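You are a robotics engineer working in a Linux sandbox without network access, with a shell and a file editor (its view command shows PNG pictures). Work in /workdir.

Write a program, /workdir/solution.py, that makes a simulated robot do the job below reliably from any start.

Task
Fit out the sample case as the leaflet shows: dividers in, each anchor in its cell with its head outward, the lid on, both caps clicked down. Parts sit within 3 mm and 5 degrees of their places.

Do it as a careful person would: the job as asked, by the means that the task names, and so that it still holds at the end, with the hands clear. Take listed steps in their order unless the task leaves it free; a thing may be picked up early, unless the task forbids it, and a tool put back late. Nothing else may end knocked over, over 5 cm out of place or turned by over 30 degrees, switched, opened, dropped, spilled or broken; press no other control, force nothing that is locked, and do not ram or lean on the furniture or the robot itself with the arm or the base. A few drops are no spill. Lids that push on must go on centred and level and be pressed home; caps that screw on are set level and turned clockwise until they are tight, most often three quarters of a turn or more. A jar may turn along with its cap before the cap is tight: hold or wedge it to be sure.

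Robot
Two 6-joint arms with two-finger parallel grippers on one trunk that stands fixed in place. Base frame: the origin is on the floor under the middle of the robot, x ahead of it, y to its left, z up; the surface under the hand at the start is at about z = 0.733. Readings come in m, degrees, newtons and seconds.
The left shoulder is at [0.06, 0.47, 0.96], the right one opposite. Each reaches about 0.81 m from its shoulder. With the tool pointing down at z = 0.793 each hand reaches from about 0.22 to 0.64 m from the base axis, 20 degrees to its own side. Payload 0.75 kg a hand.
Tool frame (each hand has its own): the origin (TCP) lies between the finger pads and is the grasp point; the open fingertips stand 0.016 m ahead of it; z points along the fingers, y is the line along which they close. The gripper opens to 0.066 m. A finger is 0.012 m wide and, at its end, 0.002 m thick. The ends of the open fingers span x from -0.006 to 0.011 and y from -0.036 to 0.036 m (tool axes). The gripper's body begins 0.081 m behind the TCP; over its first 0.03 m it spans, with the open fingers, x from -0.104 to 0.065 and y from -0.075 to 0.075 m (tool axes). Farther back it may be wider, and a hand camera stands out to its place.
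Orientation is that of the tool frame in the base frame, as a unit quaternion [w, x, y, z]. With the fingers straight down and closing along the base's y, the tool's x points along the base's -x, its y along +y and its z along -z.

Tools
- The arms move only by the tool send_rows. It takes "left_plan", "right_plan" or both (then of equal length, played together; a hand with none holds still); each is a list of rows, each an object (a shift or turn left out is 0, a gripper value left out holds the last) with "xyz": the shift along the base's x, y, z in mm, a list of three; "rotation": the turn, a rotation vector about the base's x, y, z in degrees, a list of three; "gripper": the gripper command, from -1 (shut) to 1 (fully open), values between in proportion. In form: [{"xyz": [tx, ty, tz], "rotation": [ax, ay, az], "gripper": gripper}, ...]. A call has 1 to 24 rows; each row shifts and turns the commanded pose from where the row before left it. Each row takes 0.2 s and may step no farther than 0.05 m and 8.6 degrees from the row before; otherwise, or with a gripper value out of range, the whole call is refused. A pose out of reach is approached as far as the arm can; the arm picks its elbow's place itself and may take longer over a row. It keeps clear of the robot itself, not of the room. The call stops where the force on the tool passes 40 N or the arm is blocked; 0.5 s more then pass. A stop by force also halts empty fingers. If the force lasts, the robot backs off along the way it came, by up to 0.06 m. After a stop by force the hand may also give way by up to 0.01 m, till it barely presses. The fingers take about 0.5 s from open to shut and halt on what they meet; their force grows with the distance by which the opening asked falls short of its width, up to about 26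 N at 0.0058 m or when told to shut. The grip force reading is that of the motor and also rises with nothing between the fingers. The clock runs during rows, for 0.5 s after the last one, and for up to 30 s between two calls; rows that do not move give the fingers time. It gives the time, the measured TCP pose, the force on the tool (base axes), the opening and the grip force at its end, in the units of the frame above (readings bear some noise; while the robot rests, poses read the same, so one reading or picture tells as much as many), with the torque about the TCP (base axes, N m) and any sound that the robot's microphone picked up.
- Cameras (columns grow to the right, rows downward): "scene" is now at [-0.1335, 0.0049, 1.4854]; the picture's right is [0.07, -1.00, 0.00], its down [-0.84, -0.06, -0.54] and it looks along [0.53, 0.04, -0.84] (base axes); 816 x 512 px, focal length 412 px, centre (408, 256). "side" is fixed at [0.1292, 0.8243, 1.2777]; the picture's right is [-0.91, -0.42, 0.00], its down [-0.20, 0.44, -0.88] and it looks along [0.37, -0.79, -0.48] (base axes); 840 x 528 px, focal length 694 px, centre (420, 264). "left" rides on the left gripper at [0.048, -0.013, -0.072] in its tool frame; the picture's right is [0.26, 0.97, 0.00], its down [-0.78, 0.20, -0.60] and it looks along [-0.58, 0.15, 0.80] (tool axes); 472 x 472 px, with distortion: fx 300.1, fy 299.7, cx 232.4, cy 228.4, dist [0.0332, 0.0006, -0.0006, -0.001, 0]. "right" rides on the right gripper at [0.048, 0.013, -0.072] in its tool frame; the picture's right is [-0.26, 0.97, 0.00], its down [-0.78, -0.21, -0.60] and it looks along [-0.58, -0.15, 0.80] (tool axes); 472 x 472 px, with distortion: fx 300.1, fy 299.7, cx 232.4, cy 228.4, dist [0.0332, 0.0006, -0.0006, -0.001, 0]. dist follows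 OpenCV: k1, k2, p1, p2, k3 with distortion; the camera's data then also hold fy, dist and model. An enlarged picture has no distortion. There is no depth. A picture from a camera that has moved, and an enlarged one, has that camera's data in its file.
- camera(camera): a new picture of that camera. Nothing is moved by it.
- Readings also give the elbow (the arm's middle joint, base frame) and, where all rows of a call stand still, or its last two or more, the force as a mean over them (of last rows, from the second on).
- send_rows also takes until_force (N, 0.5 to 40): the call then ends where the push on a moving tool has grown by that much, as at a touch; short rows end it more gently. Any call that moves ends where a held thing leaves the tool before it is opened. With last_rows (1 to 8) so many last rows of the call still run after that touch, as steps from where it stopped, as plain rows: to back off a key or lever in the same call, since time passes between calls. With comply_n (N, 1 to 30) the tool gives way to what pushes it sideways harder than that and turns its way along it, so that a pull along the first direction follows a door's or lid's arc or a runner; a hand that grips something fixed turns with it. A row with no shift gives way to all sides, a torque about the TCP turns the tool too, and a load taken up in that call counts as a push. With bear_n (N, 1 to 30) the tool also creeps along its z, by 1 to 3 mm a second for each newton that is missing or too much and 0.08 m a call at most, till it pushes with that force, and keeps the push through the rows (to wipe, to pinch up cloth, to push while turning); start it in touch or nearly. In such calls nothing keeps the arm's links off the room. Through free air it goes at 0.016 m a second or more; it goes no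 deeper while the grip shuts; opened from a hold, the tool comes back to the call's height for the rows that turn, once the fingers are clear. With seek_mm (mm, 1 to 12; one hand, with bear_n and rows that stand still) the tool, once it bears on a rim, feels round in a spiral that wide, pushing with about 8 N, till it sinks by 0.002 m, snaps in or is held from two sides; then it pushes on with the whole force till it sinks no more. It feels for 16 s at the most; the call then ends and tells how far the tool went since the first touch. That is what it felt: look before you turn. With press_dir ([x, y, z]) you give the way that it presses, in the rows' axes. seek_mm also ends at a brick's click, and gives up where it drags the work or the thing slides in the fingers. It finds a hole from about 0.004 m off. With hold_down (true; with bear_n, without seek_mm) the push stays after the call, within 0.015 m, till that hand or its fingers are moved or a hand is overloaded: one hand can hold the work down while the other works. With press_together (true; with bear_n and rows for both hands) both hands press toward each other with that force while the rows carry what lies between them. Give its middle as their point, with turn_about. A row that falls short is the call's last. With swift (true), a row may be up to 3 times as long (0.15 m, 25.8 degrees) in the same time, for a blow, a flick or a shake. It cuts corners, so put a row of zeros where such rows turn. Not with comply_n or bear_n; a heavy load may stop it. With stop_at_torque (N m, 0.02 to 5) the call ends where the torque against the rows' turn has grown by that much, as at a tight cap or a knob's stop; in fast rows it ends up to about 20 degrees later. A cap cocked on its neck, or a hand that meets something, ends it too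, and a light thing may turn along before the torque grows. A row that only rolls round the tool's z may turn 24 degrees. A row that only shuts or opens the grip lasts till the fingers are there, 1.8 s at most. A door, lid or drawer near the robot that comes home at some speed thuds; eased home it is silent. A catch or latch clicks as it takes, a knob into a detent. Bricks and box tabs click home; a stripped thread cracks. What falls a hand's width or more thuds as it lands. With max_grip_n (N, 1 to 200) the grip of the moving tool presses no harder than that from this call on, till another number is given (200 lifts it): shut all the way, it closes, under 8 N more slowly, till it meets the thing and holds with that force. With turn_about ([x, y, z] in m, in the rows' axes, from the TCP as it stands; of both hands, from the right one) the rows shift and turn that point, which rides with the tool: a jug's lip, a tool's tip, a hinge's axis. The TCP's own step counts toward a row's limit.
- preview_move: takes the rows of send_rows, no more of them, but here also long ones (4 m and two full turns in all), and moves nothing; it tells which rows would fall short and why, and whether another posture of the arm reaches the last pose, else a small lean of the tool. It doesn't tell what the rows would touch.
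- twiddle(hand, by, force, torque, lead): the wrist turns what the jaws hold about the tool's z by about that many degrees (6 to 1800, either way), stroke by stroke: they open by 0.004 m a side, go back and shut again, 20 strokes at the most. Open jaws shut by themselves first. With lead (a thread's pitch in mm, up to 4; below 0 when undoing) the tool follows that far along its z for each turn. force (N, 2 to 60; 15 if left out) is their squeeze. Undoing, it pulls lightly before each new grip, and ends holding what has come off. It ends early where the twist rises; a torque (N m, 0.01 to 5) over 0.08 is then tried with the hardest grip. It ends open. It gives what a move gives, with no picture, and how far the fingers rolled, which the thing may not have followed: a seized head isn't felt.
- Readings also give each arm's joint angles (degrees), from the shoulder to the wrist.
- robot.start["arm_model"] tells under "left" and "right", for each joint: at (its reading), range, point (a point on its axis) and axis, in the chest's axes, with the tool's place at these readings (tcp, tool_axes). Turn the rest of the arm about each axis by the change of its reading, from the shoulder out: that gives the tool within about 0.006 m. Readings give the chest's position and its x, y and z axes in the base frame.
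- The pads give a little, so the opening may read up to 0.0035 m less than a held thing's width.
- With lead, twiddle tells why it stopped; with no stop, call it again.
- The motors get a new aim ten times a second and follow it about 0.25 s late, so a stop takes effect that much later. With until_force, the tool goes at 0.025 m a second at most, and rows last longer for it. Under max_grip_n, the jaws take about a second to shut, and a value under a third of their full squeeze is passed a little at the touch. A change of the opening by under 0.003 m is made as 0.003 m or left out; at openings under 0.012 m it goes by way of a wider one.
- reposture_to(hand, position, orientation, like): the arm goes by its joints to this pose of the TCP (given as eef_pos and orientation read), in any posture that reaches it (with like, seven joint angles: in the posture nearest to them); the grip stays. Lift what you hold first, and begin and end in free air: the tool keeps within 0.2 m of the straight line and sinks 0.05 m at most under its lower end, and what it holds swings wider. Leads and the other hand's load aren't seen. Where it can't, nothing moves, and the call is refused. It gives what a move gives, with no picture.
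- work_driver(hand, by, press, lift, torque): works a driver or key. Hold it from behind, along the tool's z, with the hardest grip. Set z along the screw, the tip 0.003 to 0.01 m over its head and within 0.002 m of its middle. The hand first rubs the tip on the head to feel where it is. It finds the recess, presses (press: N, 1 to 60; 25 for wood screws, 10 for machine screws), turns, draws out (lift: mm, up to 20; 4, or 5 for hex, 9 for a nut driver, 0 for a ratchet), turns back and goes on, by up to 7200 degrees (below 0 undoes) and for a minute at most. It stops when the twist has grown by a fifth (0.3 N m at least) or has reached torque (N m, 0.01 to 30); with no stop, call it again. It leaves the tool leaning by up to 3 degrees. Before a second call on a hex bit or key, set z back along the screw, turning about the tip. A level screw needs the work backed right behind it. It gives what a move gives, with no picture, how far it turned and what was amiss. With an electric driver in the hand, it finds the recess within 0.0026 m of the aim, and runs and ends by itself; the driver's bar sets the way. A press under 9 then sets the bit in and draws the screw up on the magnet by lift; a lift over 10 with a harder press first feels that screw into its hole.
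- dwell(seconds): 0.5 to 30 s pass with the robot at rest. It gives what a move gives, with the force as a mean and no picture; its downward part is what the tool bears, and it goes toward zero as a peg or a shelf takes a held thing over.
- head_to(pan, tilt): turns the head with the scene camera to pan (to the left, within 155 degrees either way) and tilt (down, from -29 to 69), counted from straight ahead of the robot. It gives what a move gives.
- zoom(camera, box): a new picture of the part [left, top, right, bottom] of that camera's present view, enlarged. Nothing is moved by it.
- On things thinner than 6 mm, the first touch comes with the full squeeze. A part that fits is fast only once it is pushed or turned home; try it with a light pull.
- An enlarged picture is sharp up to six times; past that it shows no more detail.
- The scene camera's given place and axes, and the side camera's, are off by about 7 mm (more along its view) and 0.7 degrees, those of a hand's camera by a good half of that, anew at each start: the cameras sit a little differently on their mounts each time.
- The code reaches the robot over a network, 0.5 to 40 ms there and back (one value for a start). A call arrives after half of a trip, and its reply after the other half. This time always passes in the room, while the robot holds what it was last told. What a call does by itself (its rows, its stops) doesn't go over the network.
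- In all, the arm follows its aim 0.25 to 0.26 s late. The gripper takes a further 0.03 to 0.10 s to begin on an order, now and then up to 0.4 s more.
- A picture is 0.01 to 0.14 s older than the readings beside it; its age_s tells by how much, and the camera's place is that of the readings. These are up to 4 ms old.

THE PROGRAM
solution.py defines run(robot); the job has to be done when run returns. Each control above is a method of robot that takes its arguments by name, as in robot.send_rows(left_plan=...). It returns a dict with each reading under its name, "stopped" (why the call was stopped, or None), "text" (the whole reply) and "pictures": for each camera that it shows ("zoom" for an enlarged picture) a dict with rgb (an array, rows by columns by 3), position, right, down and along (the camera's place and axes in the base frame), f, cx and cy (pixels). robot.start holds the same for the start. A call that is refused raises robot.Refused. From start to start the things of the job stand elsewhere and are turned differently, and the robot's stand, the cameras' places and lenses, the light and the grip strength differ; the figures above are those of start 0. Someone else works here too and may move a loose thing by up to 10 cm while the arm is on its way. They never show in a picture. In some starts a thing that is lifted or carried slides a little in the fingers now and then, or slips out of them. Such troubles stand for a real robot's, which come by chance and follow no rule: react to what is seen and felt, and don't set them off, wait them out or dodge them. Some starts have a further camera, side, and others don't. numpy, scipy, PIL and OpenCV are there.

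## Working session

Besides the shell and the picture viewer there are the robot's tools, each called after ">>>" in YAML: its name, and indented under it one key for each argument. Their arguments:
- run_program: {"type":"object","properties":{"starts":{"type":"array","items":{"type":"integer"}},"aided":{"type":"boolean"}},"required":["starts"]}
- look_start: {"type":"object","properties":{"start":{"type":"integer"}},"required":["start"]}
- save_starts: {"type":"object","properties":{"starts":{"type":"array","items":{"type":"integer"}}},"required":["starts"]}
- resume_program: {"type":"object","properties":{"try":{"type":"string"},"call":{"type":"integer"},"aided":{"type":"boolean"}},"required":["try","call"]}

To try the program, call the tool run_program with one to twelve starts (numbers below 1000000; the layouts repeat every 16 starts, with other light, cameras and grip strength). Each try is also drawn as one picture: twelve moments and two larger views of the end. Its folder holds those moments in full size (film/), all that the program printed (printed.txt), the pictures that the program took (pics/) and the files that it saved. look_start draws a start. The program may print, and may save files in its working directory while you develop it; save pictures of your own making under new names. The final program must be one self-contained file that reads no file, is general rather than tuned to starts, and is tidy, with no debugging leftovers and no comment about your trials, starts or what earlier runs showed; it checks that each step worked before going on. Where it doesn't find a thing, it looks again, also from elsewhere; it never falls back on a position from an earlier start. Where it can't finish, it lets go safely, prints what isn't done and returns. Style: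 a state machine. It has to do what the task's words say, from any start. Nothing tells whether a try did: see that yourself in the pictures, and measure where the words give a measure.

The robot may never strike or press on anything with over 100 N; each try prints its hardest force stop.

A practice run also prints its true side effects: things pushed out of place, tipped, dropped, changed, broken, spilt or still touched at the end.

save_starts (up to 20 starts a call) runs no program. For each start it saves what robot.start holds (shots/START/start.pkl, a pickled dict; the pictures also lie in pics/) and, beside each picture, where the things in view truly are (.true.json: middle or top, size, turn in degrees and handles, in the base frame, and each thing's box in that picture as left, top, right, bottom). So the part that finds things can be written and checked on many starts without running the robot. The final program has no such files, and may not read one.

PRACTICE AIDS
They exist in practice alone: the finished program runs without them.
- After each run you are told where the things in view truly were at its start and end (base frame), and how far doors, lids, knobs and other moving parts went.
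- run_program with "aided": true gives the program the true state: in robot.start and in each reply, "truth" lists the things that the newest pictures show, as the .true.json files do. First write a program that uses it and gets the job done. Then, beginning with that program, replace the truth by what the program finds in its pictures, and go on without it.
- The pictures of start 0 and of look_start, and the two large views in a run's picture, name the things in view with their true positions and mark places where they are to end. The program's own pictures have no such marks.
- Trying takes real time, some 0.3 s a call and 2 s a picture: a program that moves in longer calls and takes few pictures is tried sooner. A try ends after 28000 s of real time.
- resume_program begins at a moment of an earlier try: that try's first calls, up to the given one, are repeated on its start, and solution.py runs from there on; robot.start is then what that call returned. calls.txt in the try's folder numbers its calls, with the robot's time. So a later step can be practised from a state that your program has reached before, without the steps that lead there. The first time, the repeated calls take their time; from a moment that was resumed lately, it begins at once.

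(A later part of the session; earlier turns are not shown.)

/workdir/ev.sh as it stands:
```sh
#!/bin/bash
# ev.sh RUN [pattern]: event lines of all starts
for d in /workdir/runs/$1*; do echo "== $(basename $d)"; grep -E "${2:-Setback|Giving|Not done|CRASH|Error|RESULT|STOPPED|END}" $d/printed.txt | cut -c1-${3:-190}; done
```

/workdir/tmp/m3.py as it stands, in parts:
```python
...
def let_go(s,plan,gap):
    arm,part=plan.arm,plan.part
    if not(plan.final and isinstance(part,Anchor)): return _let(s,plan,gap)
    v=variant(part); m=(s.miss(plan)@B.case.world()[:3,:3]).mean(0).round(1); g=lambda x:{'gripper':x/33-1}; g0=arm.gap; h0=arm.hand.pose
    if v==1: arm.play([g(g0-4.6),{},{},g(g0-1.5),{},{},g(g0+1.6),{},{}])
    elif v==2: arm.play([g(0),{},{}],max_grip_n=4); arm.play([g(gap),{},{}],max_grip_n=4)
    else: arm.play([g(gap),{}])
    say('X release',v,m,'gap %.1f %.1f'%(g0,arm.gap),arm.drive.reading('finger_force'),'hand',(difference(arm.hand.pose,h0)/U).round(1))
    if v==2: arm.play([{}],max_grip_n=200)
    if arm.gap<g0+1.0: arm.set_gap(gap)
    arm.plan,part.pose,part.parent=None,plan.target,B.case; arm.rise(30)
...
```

```bash
cd /workdir && ./ev.sh 022 | uniq -c
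```

```text
      1 == 022_start0
      1 Giving up: could not click down the first cap.
      1 Not done: first cap, second cap.
      1 1517 2166 RESULT undone ['first cap', 'second cap']
      1 1517 2166 END wall 2497 cpu 534
      1 == 022_start2
      1 Setback: the silver countersunk anchor is not where it was.
      1 CRASH
      1  875 1168 END wall 1316 cpu 249
      1 == 022_start3
      2 Setback: the gold eye anchor is not where it was.
      1 1528 2168    STOPPED stopped in row 4 (right hand): the force on the tool passed its limit at 40 N (the readings are from after the stop); the commanded pose is now the measured one
      1 Setback: the right arm stopped: stopped in row 4 (right hand): the force on the tool passed its limit at 40 N (the readings are from after the stop); the commanded pose is now the measured o
      1 CRASH
      1 1550 2203 END wall 2495 cpu 576
      1 == 022_start5
      1 CRASH
      1  891 1163 END wall 1385 cpu 304
      1 == 022_start7
      1  512  657    STOPPED stopped in row 8 (left hand): the force on the tool passed its limit at 40 N (the readings are from after the stop); the commanded pose is now the measured one
      1 Setback: the left arm stopped: stopped in row 8 (left hand): the force on the tool passed its limit at 40 N (the readings are from after the stop); the commanded pose is now the measured one
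     16 Setback: the case is not in sight.
      1 Giving up: could not get past the setbacks with the gold hook anchor.
      1 Not done: gold hook anchor, gold dome anchor, gold stud anchor, gold countersunk anchor, silver eye anchor, silver hook anchor, silver dome anchor, silver stud anchor, silver countersunk anc
      1  612  676 RESULT undone ['gold hook anchor', 'gold dome anchor', 'gold stud anchor', 'gold countersunk anchor', 'silver eye anchor', 'silver hook anchor', 'silver dome anchor', 'silver stud 
      1  612  676 END wall 1347 cpu 326
      1 == 022_start9
      1 Setback: the left hand does not come to rest at the silver eye anchor.
     16 Setback: the case is not in sight.
      1 Giving up: could not get past the setbacks with the silver eye anchor.
      1 Not done: silver hook anchor, silver dome anchor, silver stud anchor, silver countersunk anchor, lid, first cap, second cap.
      1  770  849 RESULT undone ['silver hook anchor', 'silver dome anchor', 'silver stud anchor', 'silver countersunk anchor', 'lid', 'first cap', 'second cap']
      1  770  849 END wall 1745 cpu 566
```

```bash
cd /workdir && for s in 0 2 3 5; do grep -A4 'X release' runs/022_start$s/printed.txt | grep -E 'X release|SEATED|Setback' | sed -E 's/^ *[0-9]+ +[0-9]+ //; s/ anchor//; s/hand.*//; s/X release//' | awk '/^ [0-9]/{a=$0;next}{print a, $0}' | sed -E 's/SEATED (.)[a-z]+ (...)[a-z]* \[ *([-0-9.]+) +([-0-9.]+) +[-0-9.]+ +[-0-9.]+ +([-0-9.]+) +[-0-9.]+ *\]/\1\2 \3 \4 \5/; s/ +/ /g'; done | sort -s -k1,1
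```

```text
 0 [-0.2 0.5 10.2] gap 13.6 16.7 0.1 gdom -0.3 -3.1 -4.9 true [-0.4 -4. -0.2]
 0 [-0.2 0.2 10.7] gap 13.3 16.3 0.1 shoo 0. 0.4 0.4 true [ 0.8 0.2 -0.1]
 0 [ 0.5 -0.4 10.3] gap 13.3 16.3 0.1 geye 0.5 -0.8 -0.9 true [ 0.2 0.2 -0.1]
 0 [ 0.6 0.4 10.9] gap 13.3 14.7 0.1 gcou 0.7 0.1 -0.5 true [1.2 0.1 0.4]
 0 [ 0.2 -0.3 11.4] gap 13.3 16.3 0.1 sstu 0.3 -3.2 -4.8 true [-0.4 -3.2 -0.1]
 0 [ 0.9 0.1 11.4] gap 13.2 16.3 0.1 ghoo 0.5 -2.5 -2.7 true [ 0.4 -2.2 -0.1]
 0 [ 0. 0.3 11.7] gap 13.4 16.5 0.0 seye -0.1 -0.6 -0.1 true [ 0.7 -1. -0.1]
 0 [ 0.5 0. 12. ] gap 13.4 16.5 0.0 scou 0.8 0.2 0.2 true [ 0.8 -0. -0.6]
 0 [-0.4 0.3 10.9] gap 13.3 16.2 0.0 gstu -0.4 0.3 0.2 true [-0.5 0. -0.1]
 0 [-0.3 0.2 10.3] gap 13.3 16.2 0.1 sdom -0.3 0.2 0. true [-0.5 0. -0.2]
 1 [0. 0.1 8.6] gap 13.3 15.3 0.0 gstu 0.9 0.4 -0.1 true [ 0.7 0.1 -0.1]
 1 [ 0.1 -0.4 7.5] gap 13.3 15.0 0.0 sdom -0.6 -2.9 -4.8 true [-0.4 -3.1 -0.2]
 1 [-0.4 -0.3 8. ] gap 13.3 15.4 0.1 ghoo -0.6 -2.6 -3.2 true [-1.8 -3.1 -0.1]
 1 [0.1 0.4 7.9] gap 13.3 15.0 0.0 seye 0.5 -0.3 -1.3 true [ 1.3 -1. -0.1]
 1 [0.8 0.1 8. ] gap 13.4 15.5 0.1 Setback: the silver countersunk is not where it was.
 1 [-0.6 -0. 8.5] gap 13.4 14.7 0.0 gdom 1.4 -0. 1.4 true [ 1.5 1.1 -0.2]
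 1 [0.3 0. 8. ] gap 13.2 16.5 0.1 shoo 0.2 0.9 4.3 true [ 0.4 2.2 -0.1]
 1 [-0.1 -0.3 7.7] gap 13.3 14.6 0.1 geye -0. 2.4 5.2 true [ 1. 4. -0.1]
 1 [-0.1 0.4 8.6] gap 13.3 15.0 0.0 gcou 0.4 1.1 0.9 true [0.5 1. 0.4]
 1 [-0. 0.3 8. ] gap 13.4 14.6 0.1 sstu 0.4 -1.4 -3.4 true [ 0.5 -3. -0.1]
 2 [-0.5 0.5 10.4] gap 13.3 16.7 0.0 geye -1.1 -0.4 -1. true [-1.5 -0.9 -0.1]
 2 [ 0. -0.2 11.9] gap 13.3 17.0 0.0 gcou 0.6 -0.8 -0.3 true [2. 0.1 0.4]
 2 [-0.4 0.6 12.2] gap 13.3 16.7 0.1 sstu -0.5 -2.6 -4.5 true [-0.1 -3.1 -0.1]
 2 [ 0.4 -0.2 11.7] gap 13.3 17.0 0.1 gdom 0.1 -0.7 -3.1 true [ 0.5 -1.9 0.8]
 2 [ 0.5 -0.1 10.9] gap 13.3 17.0 0.0 shoo 0.5 0.7 3.1 true [ 1.1 2.2 -0.1]
 2 [ 0.7 -0.3 11.8] gap 13.4 16.7 0.1 gstu 0.5 -0.4 -0.2 true [ 1.1 0. -0.1]
 2 [-0.4 -0.3 10.6] gap 13.4 16.7 0.0 sdom -0. -0.5 -0.7 true [ 0.5 -0. -0.2]
 2 [ 0. 0.3 11.5] gap 13.3 16.8 0.0 ghoo 0.6 -0.2 0.2 true [ 1. -0.2 -0.1]
 2 [-0.1 0.2 10.8] gap 13.3 16.8 0.1 seye -0.6 -0.5 -0.9 true [ 1. -1. 0.9]
 2 [-0.5 0.1 10.3] gap 13.3 16.8 0.0 scou 0.7 0.2 0.3 true [0.5 0. 0.4]
 3 [-0.2 -0.7 6.2] gap 13.3 14.6 0.0 ghoo -0.5 -0.3 -1.1 true [-1.3 -0.2 -0.1]
 3 [-0.5 -0.5 6.8] gap 13.3 15.0 0.2 seye -1.1 -2.2 -3.1 true [ 0.5 -2. -0.1]
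 3 [0. 0.2 6.4] gap 13.3 14.6 0.1 scou 0. 1.2 0.9 true [ 0. 0.9 -0.6]
 3 [-0. -0.6 7.6] gap 13.3 13.4 0.1 gstu 0.3 -1. -5.2 true [ 0.4 -1.9 -0.1]
 3 [-0.2 0.6 6.8] gap 13.3 16.3 0.0 sdom -0.1 0.7 0.3 true [-0.5 0.9 -0.2]
 3 [ 0.1 -0.5 5.9] gap 13.4 15.4 0.1 geye -0.2 -1. -1.1 true [-1.2 -1. -0.1]
 3 [-0.1 -0.2 6.9] gap 13.4 16.3 0.1 gcou -0.2 1.2 2.3 true [-0.3 2. 0.4]
 3 [0.2 0.1 6.4] gap 13.6 16.5 0.1 sstu 0.1 1.8 3.5 true [ 0.1 3. -0.1]
 3 [-0.5 -0.1 6.4] gap 13.3 16.2 0.1 gdom -0.4 0.1 0.3 true [-0.5 0. 0.8]
 3 [0.1 0.3 6.6] gap 13.3 14.3 0.1 shoo 0.1 0.3 0.5 true [ 1. -0.8 -0.1]
```

```bash
cd /workdir && ls && wc -l src/*.py && cat src/88_work.py src/90_job.py
```

```text
build.sh
core.py
data.py
dev.py
ed.py
ev.sh
explib.py
kin.py
mock.py
mont.py
moves.py
pics
plot.py
py
replay.py
runs
shots
solution.py
src
start0
stills.py
tmp
viz.py
   135 src/10_head.py
   212 src/20_models.py
   298 src/30_vision.py
    98 src/40_overview.py
   130 src/50_chain.py
   229 src/60_arm.py
   197 src/70_parts.py
   268 src/80_bench.py
   231 src/85_plans.py
   186 src/88_work.py
   177 src/90_job.py
  2161 total
# ------------------------------------------------------------------------------------------- handling

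FINGERTIPS = np.array([[5.4, -10, FINGERTIP], [5.4, 10, FINGERTIP]])
DROP_HEIGHT = 11.0  # the least height of an anchor over its seat at which the fingers have room to open
ROLLING_RATIO = 1.7  # the way of a fingertip on an anchor's sleeve for each mm that the anchor rolls


class Worker:
    """Carries out plans, and looks before and after each step."""

    def __init__(self, bench, planner):
        self.bench, self.planner, self.arms = bench, planner, bench.arms

    def park(self, arm):
        if norm(difference(arm.park_pose(), arm.hand.pose)[:3]) > 70:
            arm.go(*self.planner.route(arm, arm.park_pose()), gap=None if arm.held else FULL_GAP, pace=32)

    def travel(self, arm, goal, gap=None):
        """Takes a hand through free air to a pose, with the other arm out of the way."""
        for other in self.arms:
            if other is not arm:
                self.park(other)
        goal = arm.within_reach(goal)
        up, over = self.planner.route(arm, goal)
        arm.go(up)
        arm.go(over, goal, gap=gap)

    def line_up(self, arm, part, goal, points, tolerance):
        """Looks and moves by turns until points of the hand's frame are where goal() wants them."""
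        for attempt in range(7):
            self.bench.look(arm, part)
            if arm.is_at(goal(), points(), np.array(tolerance) * (1 + attempt / 8)):
                return
            if arm.chain.strain(goal()) > 1.5:
                raise Setback(f"the {arm.side} arm can't take the pose for the {part.name}")
            arm.settle(goal(), points(), np.array(tolerance) * 0.8)
        raise Setback(f"the {arm.side} hand does not come to rest at the {part.name}")

    def close_in(self, plan, height, tolerance):
        """Lines an empty hand up at a height over its grasp."""
        self.line_up(plan.arm, plan.part, lambda: raised(plan.part.world() @ plan.grasp.pose, height),
                     lambda: FINGERTIPS, tolerance)

    def approach(self, plan):
        self.travel(plan.arm, raised(plan.part.world() @ plan.grasp.pose, 32), plan.grasp.gap)
        self.close_in(plan, 24, (2.5, 12))

    def grip(self, plan):
        arm, part = plan.arm, plan.part
        self.approach(plan)
        arm.settle(part.world() @ plan.grasp.pose, FINGERTIPS, (1.0, 0.8))
        self.close_in(plan, 0, (1.3, 1.0))
        arm.set_gap(0)
        if not arm.feels(plan.grasp.width):
            raise Setback(f"the {arm.side} hand has not got hold of the {part.name}")

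    def carry(self, plan, height):
        """Takes a part, unless the hand has it already, and brings it to a height over its target."""
        if not plan.arm.held:
            self.grip(plan)
            plan.arm.hold(plan)
            plan.arm.rise(25)
        plan.arm.plan = plan
        self.travel(plan.arm, self.aim(plan, height))

    def aim(self, plan, height):
        """The pose of the hand in which the part that it holds is at a height over its target."""
        target = self.bench.case.world() @ plan.target if plan.final else plan.target
        return raised(plan.part.hand_for(target, inverse(plan.part.world()) @ plan.arm.hand.pose), height)

    def hover(self, plan, height, tolerance):
        arm, part = plan.arm, plan.part
        self.line_up(arm, part, lambda: self.aim(plan, height),
                     lambda: apply(inverse(arm.hand.pose) @ part.world(), part.ends()), tolerance)

    def miss(self, plan):
        """How far the ends of a held part are from their places in its seat."""
        ends = plan.part.ends()
        return apply(plan.part.world(), ends) - apply(self.bench.case.world() @ plan.target, ends)

    def sink(self, plan, *heights):
        """Lowers the held part gently, and looks how far its higher end is then over its seat."""
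        plan.arm.go(*[self.aim(plan, height) for height in heights], pace=2.5, free=False)
        self.bench.look(plan.arm, plan.part)
        return self.miss(plan)[:, 2].max()

    def thread(self, plan):
        """Lowers the held part into its grooves or onto its pins. Where it catches, it is lifted and tried again."""
        arm, entry = plan.arm, plan.part.entry
        for _ in range(8):
            self.hover(plan, entry + 4, (1.3, 2.5))
            if self.sink(plan, entry + 2, entry - 5) < entry - 0.9 and self.sink(plan, entry - 11) < entry - 4:
                if self.sink(plan, -1) > 1.5:
                    arm.press(5)
                return
            arm.go(raised(arm.hand.pose, 7), pace=4, free=False)
        raise Setback(f"the {plan.part.name} does not go in")

    def let_go(self, plan, gap):
        """Opens the hand, takes the part to lie at its target, and rises."""
        arm, part = plan.arm, plan.part
        arm.set_gap(gap)
        arm.plan, part.pose, part.parent = None, plan.target, self.bench.case if plan.final else None
        arm.rise(30)

    def set_aside(self, plan):
        self.carry(plan, 16)
        self.hover(plan, 12, (6, 10))
        plan.arm.go(self.aim(plan, -1), pace=5, free=False)
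        self.let_go(plan, plan.grasp.gap)
        self.bench.look(plan.arm, plan.part)

    def seat(self, plan):
        arm, part = plan.arm, plan.part
        self.carry(plan, part.entry + 12)
        if isinstance(part, Anchor):
            self.hover(plan, part.entry + 6, (2, 12))
            self.hover(plan, DROP_HEIGHT, (0.9, 1.2))
        else:
            self.thread(plan)
        self.let_go(plan, arm.gap + part.slack)
        self.bench.look(arm, part)

    def roll_to_centre(self, plan):
        """Rolls an anchor to the middle of its cell under the shut fingertips."""
        arm, anchor = plan.arm, plan.part
        self.approach(plan)
        self.close_in(plan, 6, (1.0, 1.5))
        off = self.bench.case.world()[:3, 1] * anchor.off_centre()[1]
        start = shift(*off * (ROLLING_RATIO - 1) / 2) @ anchor.world() @ plan.grasp.pose
        end = shift(*-off * ROLLING_RATIO) @ start
        arm.go(raised(start, 3), raised(start, -2), raised(end, -2), raised(end, 6), pace=1.2, free=False)
        arm.rise(25)
        self.bench.look(arm, anchor)

    def click_down(self, plan):
        """Presses on a cap with the shut fingertips, harder each time. Tells whether it clicked."""
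        arm, cap = plan.arm, plan.part
        self.approach(plan)
        self.close_in(plan, 6, (1.2, 2))
        arm.go(raised(cap.world() @ plan.grasp.pose, -2), pace=2.5, free=False)
        clicked = any(arm.press(force) for force in (10, 16, 22, 28, 33))
        arm.rise(30)
        self.bench.look(arm, cap)
        return clicked

    def slide_case(self, plan):
        arm, case = plan.arm, plan.part
        self.grip(plan)
        hold, lag = inverse(case.world()) @ arm.hand.pose, np.zeros(6)
        for pose in plan.target[1:] + plan.target[-1:]:
            aim, before = moved(pose, lag), arm.hand.pose
            arm.go(aim @ hold, pace=6, free=False)
            case.pose = flat(arm.hand.pose @ inverse(before) @ case.pose)
            self.bench.follow(case, self.bench.close_up(case.corners(35)))
            lag = difference(aim, case.pose)
            if np.abs(lag / spread(25, 25, 1, 1, 1, 8)).max() > 1:
                break
        arm.go(arm.hand.pose, free=False)
        arm.set_gap(plan.grasp.gap)
        arm.rise(45)
        self.bench.look(arm, case)

    def withdraw(self, arm):
        """Frees a hand after a setback and lifts it. It keeps what it holds, unless that is in its seat already."""
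        plan = arm.plan
        if plan and not arm.feels(plan.grasp.width):
            plan.part.place(plan.part.world())
            plan.part.found, arm.plan = False, None
        elif plan and plan.final and np.all(np.abs(self.miss(plan)) < [5, 5, min(plan.part.entry - 4, 14)]):
            self.let_go(plan, arm.gap + plan.part.slack)
        if not arm.held and 0.8 < arm.gap < 25:
            arm.set_gap(arm.gap + 5)
        if arm.hand.pose[2, 3] < 90:
            arm.rise(35)

    def put_down(self, arm):
        """Lays what a hand still holds on a free spot of the table."""
        part = arm.held
        plan = next(self.planner.plans(part, self.planner.free_places(part, []), False), None)
        if plan:
            self.carry(plan, 16)
            arm.go(self.aim(plan, -1), pace=5, free=False)
            self.let_go(plan, plan.grasp.gap)


# ------------------------------------------------------------------------------------------------ job

TRIES = 8  # for each step with each part
CENTRED = 2.0  # how far an anchor may lie from the middle of its cell without being rolled back

# Poses for the left hand, mirrored for the right one: x, y, z, the camera's side and the lean in degrees.
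CALIBRATION_VIEWS = [(480, 380, 150, 90, 20), (380, 200, 140, 180, 10), (400, 120, 140, -120, 10)]
SEARCH_VIEWS = [(330, 400, 150, 0, 0), (330, 240, 150, 0, 0), (330, 70, 150, 0, 0), (480, 150, 170, 100, 20),
                (520, 380, 190, 180, 15), (450, 330, 190, -90, 10)]


def hand_poses(arm, views):
    return [shift(x, arm.sign * y, z) @ downward(arm.sign * yaw * DEG, lean * DEG) for x, y, z, yaw, lean in views]


class Stuck(Exception):
    """A step has been tried too often."""


class Job:
    """The state machine. Each state is a method that does its step and gives the next state, or None at the end."""

    def __init__(self, robot):
        link = Link(robot)
        self.arms = [Arm(link, side) for side in ("left", "right")]
        self.bench = Bench(link, self.arms)
        self.planner = Planner(self.bench)
        self.worker = Worker(self.bench, self.planner)
        self.part, self.tries, self.clicked = self.bench.case, collections.Counter(), set()

    def run(self):
        state = self.get_ready
        while state:
            try:
                state = state()
            except Setback as setback:
                print(f"Setback: {setback}.")
                state = self.recover
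            except Stuck as stuck:
                print(f"Giving up: {stuck}.")
                state = self.give_up

    def attempt(self, step, limit=TRIES):
        self.tries[step, self.part] += 1
        if self.tries[step, self.part] > limit:
            raise Stuck(f"could not {step} the {self.part.name}")

    def undone(self):
        return [part for part in self.bench.kit if not part.seated() or isinstance(part, Cap) and part not in self.clicked]

    def get_ready(self):
        for arm in self.arms:
            arm.go(arm.park_pose(), gap=FULL_GAP)
        return self.survey

    def survey(self):
        for arm in self.arms:
            self.worker.park(arm)
        self.bench.survey()
        if not all(arm.calibrated for arm in self.arms):
            return self.calibrate
        unseen = [part for part in self.bench.kit if not part.known() and not isinstance(part, Cap)]
        if unseen and not self.tries["find", unseen[0]]:
            self.part = unseen[0]
            return self.search
        return self.place_case

    def calibrate(self):
        """Shows each hand's camera the table from a few poses, which tells how the arm truly moves."""
        for arm in (arm for arm in self.arms if not arm.calibrated):
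            for number, pose in enumerate(hand_poses(arm, CALIBRATION_VIEWS + SEARCH_VIEWS[3:])):
                self.worker.travel(arm, pose, 30)
                if number == 0:
                    arm.find_camera()
                with contextlib.suppress(Setback):
                    self.bench.look(arm)
                arm.calibrated = len(arm.calibration.sightings) >= len(CALIBRATION_VIEWS)
                if arm.calibrated:
                    break
            else:
                raise Setback(f"the {arm.side} camera does not see what it should")
        return self.survey

    def search(self):
        """Looks for a part with the hands' cameras, into the corners that the head's camera can't see."""
        self.attempt("find", 4)
        for arm in self.planner.free_arms():
            for pose in hand_poses(arm, SEARCH_VIEWS):
                self.worker.travel(arm, pose, FULL_GAP)
                self.bench.search(arm)
                if self.part.known():
                    return self.place_case
        return self.survey

    def place_case(self):
        """Slides the case to where both arms reach all of it, after clearing its way."""
        way, in_the_way = self.planner.case_way()
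        if len(way) == 1 or self.tries["slide", self.bench.case] >= TRIES:
            return self.choose
        self.part = in_the_way[0] if in_the_way else self.bench.case
        if in_the_way:
            self.attempt("set aside")
            self.worker.set_aside(self.planner.aside_plan(self.part, way))
            return self.place_case if len(in_the_way) > 1 else self.survey
        self.attempt("slide")
        self.worker.slide_case(self.planner.case_plan(way))
        return self.survey

    def choose(self):
        """Picks the next step of the leaflet."""
        if not self.undone():
            return self.finish
        self.part = self.undone()[0]
        if not self.part.known():
            return self.search
        if isinstance(self.part, Anchor) and not self.bench.label_seen:
            raise Setback("the case's label is not in sight")
        if self.part is self.bench.lid and len(self.planner.free_arms()) == 2:
            return self.check_anchors
        return self.click if self.part.seated() else self.fit_part

    def fit_part(self):
        """Puts a part into its seat, or else to a spot from which that can be done."""
        plan = self.planner.seat_plan(self.part)
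        if plan and (plan.arm.plan or plan).final:
            self.attempt("seat")
            self.clicked.discard(self.part)
            self.worker.seat(plan)
        else:
            self.attempt("set aside")
            self.worker.set_aside(self.planner.aside_plan(self.part, [self.bench.case.pose]))
        return self.choose

    def check_anchors(self):
        """Looks at everything that the lid will cover, and rolls stray anchors to the middles of their cells."""
        for arm in self.arms:
            self.worker.park(arm)
        self.bench.inspect()
        if self.undone()[0] is not self.bench.lid:
            return self.survey
        strays = [anchor for anchor in self.bench.anchors
                  if abs(anchor.off_centre()[1]) > CENTRED and self.tries["centre", anchor] < TRIES]
        for self.part in strays:
            self.attempt("centre")
            self.worker.roll_to_centre(self.planner.touch_plan(self.part))
        return self.choose if strays else self.fit_part

    def click(self):
        self.attempt("click down", 3)
        if self.worker.click_down(self.planner.touch_plan(self.part)):
            self.clicked.add(self.part)
        return self.choose

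    def finish(self):
        for arm in self.arms:
            self.worker.park(arm)
        self.bench.inspect()
        return self.survey if self.undone() else None

    def recover(self):
        self.attempt("get past the setbacks with", 2 * TRIES)
        for arm in self.arms:
            self.worker.withdraw(arm)
        return self.survey

    def give_up(self):
        for arm in self.arms:
            with contextlib.suppress(Setback):
                self.worker.withdraw(arm)
                if arm.held:
                    self.worker.put_down(arm)
                self.worker.park(arm)
        print("Not done: " + ", ".join(part.name for part in self.undone()) + ".")


def run(robot):
    Job(robot).run()
```

```bash
cd /workdir && for s in 2 3 5; do echo "== $s"; grep -n -A14 "Traceback\|CRASH" runs/022_start$s/printed.txt | tail -30; done; ls runs | tail -10
```

```text
== 2
584:CRASH
585:Traceback (most recent call last):
586-  File "solution.py", line 2223, in run
587-    try: (globals().get('main') or _real_run)(RB)
588-         ~~~~~~~~~~~~~~~~~~~~~~~~~~~~~~~~~~~~^^^^
589-  File "solution.py", line 2161, in run
590-    Job(robot).run()
591-    ~~~~~~~~~~~~~~^^
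592-  File "solution.py", line 2209, in f
593-    r = real(self, *a, **k)
594-  File "solution.py", line 2019, in run
595-    state = state()
596-  File "solution.py", line 2074, in search
597-    self.bench.search(arm)
598-    ~~~~~~~~~~~~~~~~~^^^^^
599-  File "solution.py", line 2209, in f
== 3
959:CRASH
960:Traceback (most recent call last):
961-  File "solution.py", line 2223, in run
962-    try: (globals().get('main') or _real_run)(RB)
963-         ~~~~~~~~~~~~~~~~~~~~~~~~~~~~~~~~~~~~^^^^
964-  File "solution.py", line 2161, in run
965-    Job(robot).run()
966-    ~~~~~~~~~~~~~~^^
967-  File "solution.py", line 2209, in f
968-    r = real(self, *a, **k)
969-  File "solution.py", line 2019, in run
970-    state = state()
971-  File "solution.py", line 2074, in search
972-    self.bench.search(arm)
973-    ~~~~~~~~~~~~~~~~~^^^^^
974-  File "solution.py", line 2209, in f
== 5
591:CRASH
592:Traceback (most recent call last):
593-  File "solution.py", line 2223, in run
594-    try: (globals().get('main') or _real_run)(RB)
595-         ~~~~~~~~~~~~~~~~~~~~~~~~~~~~~~~~~~~~^^^^
596-  File "solution.py", line 2161, in run
597-    Job(robot).run()
598-    ~~~~~~~~~~~~~~^^
599-  File "solution.py", line 2209, in f
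600-    r = real(self, *a, **k)
601-  File "solution.py", line 2019, in run
602-    state = state()
603-  File "solution.py", line 2074, in search
604-    self.bench.search(arm)
605-    ~~~~~~~~~~~~~~~~~^^^^^
606-  File "solution.py", line 2209, in f
020_start1
020_start3
020_start5
020_start6
022_start0
022_start2
022_start3
022_start5
022_start7
022_start9
```

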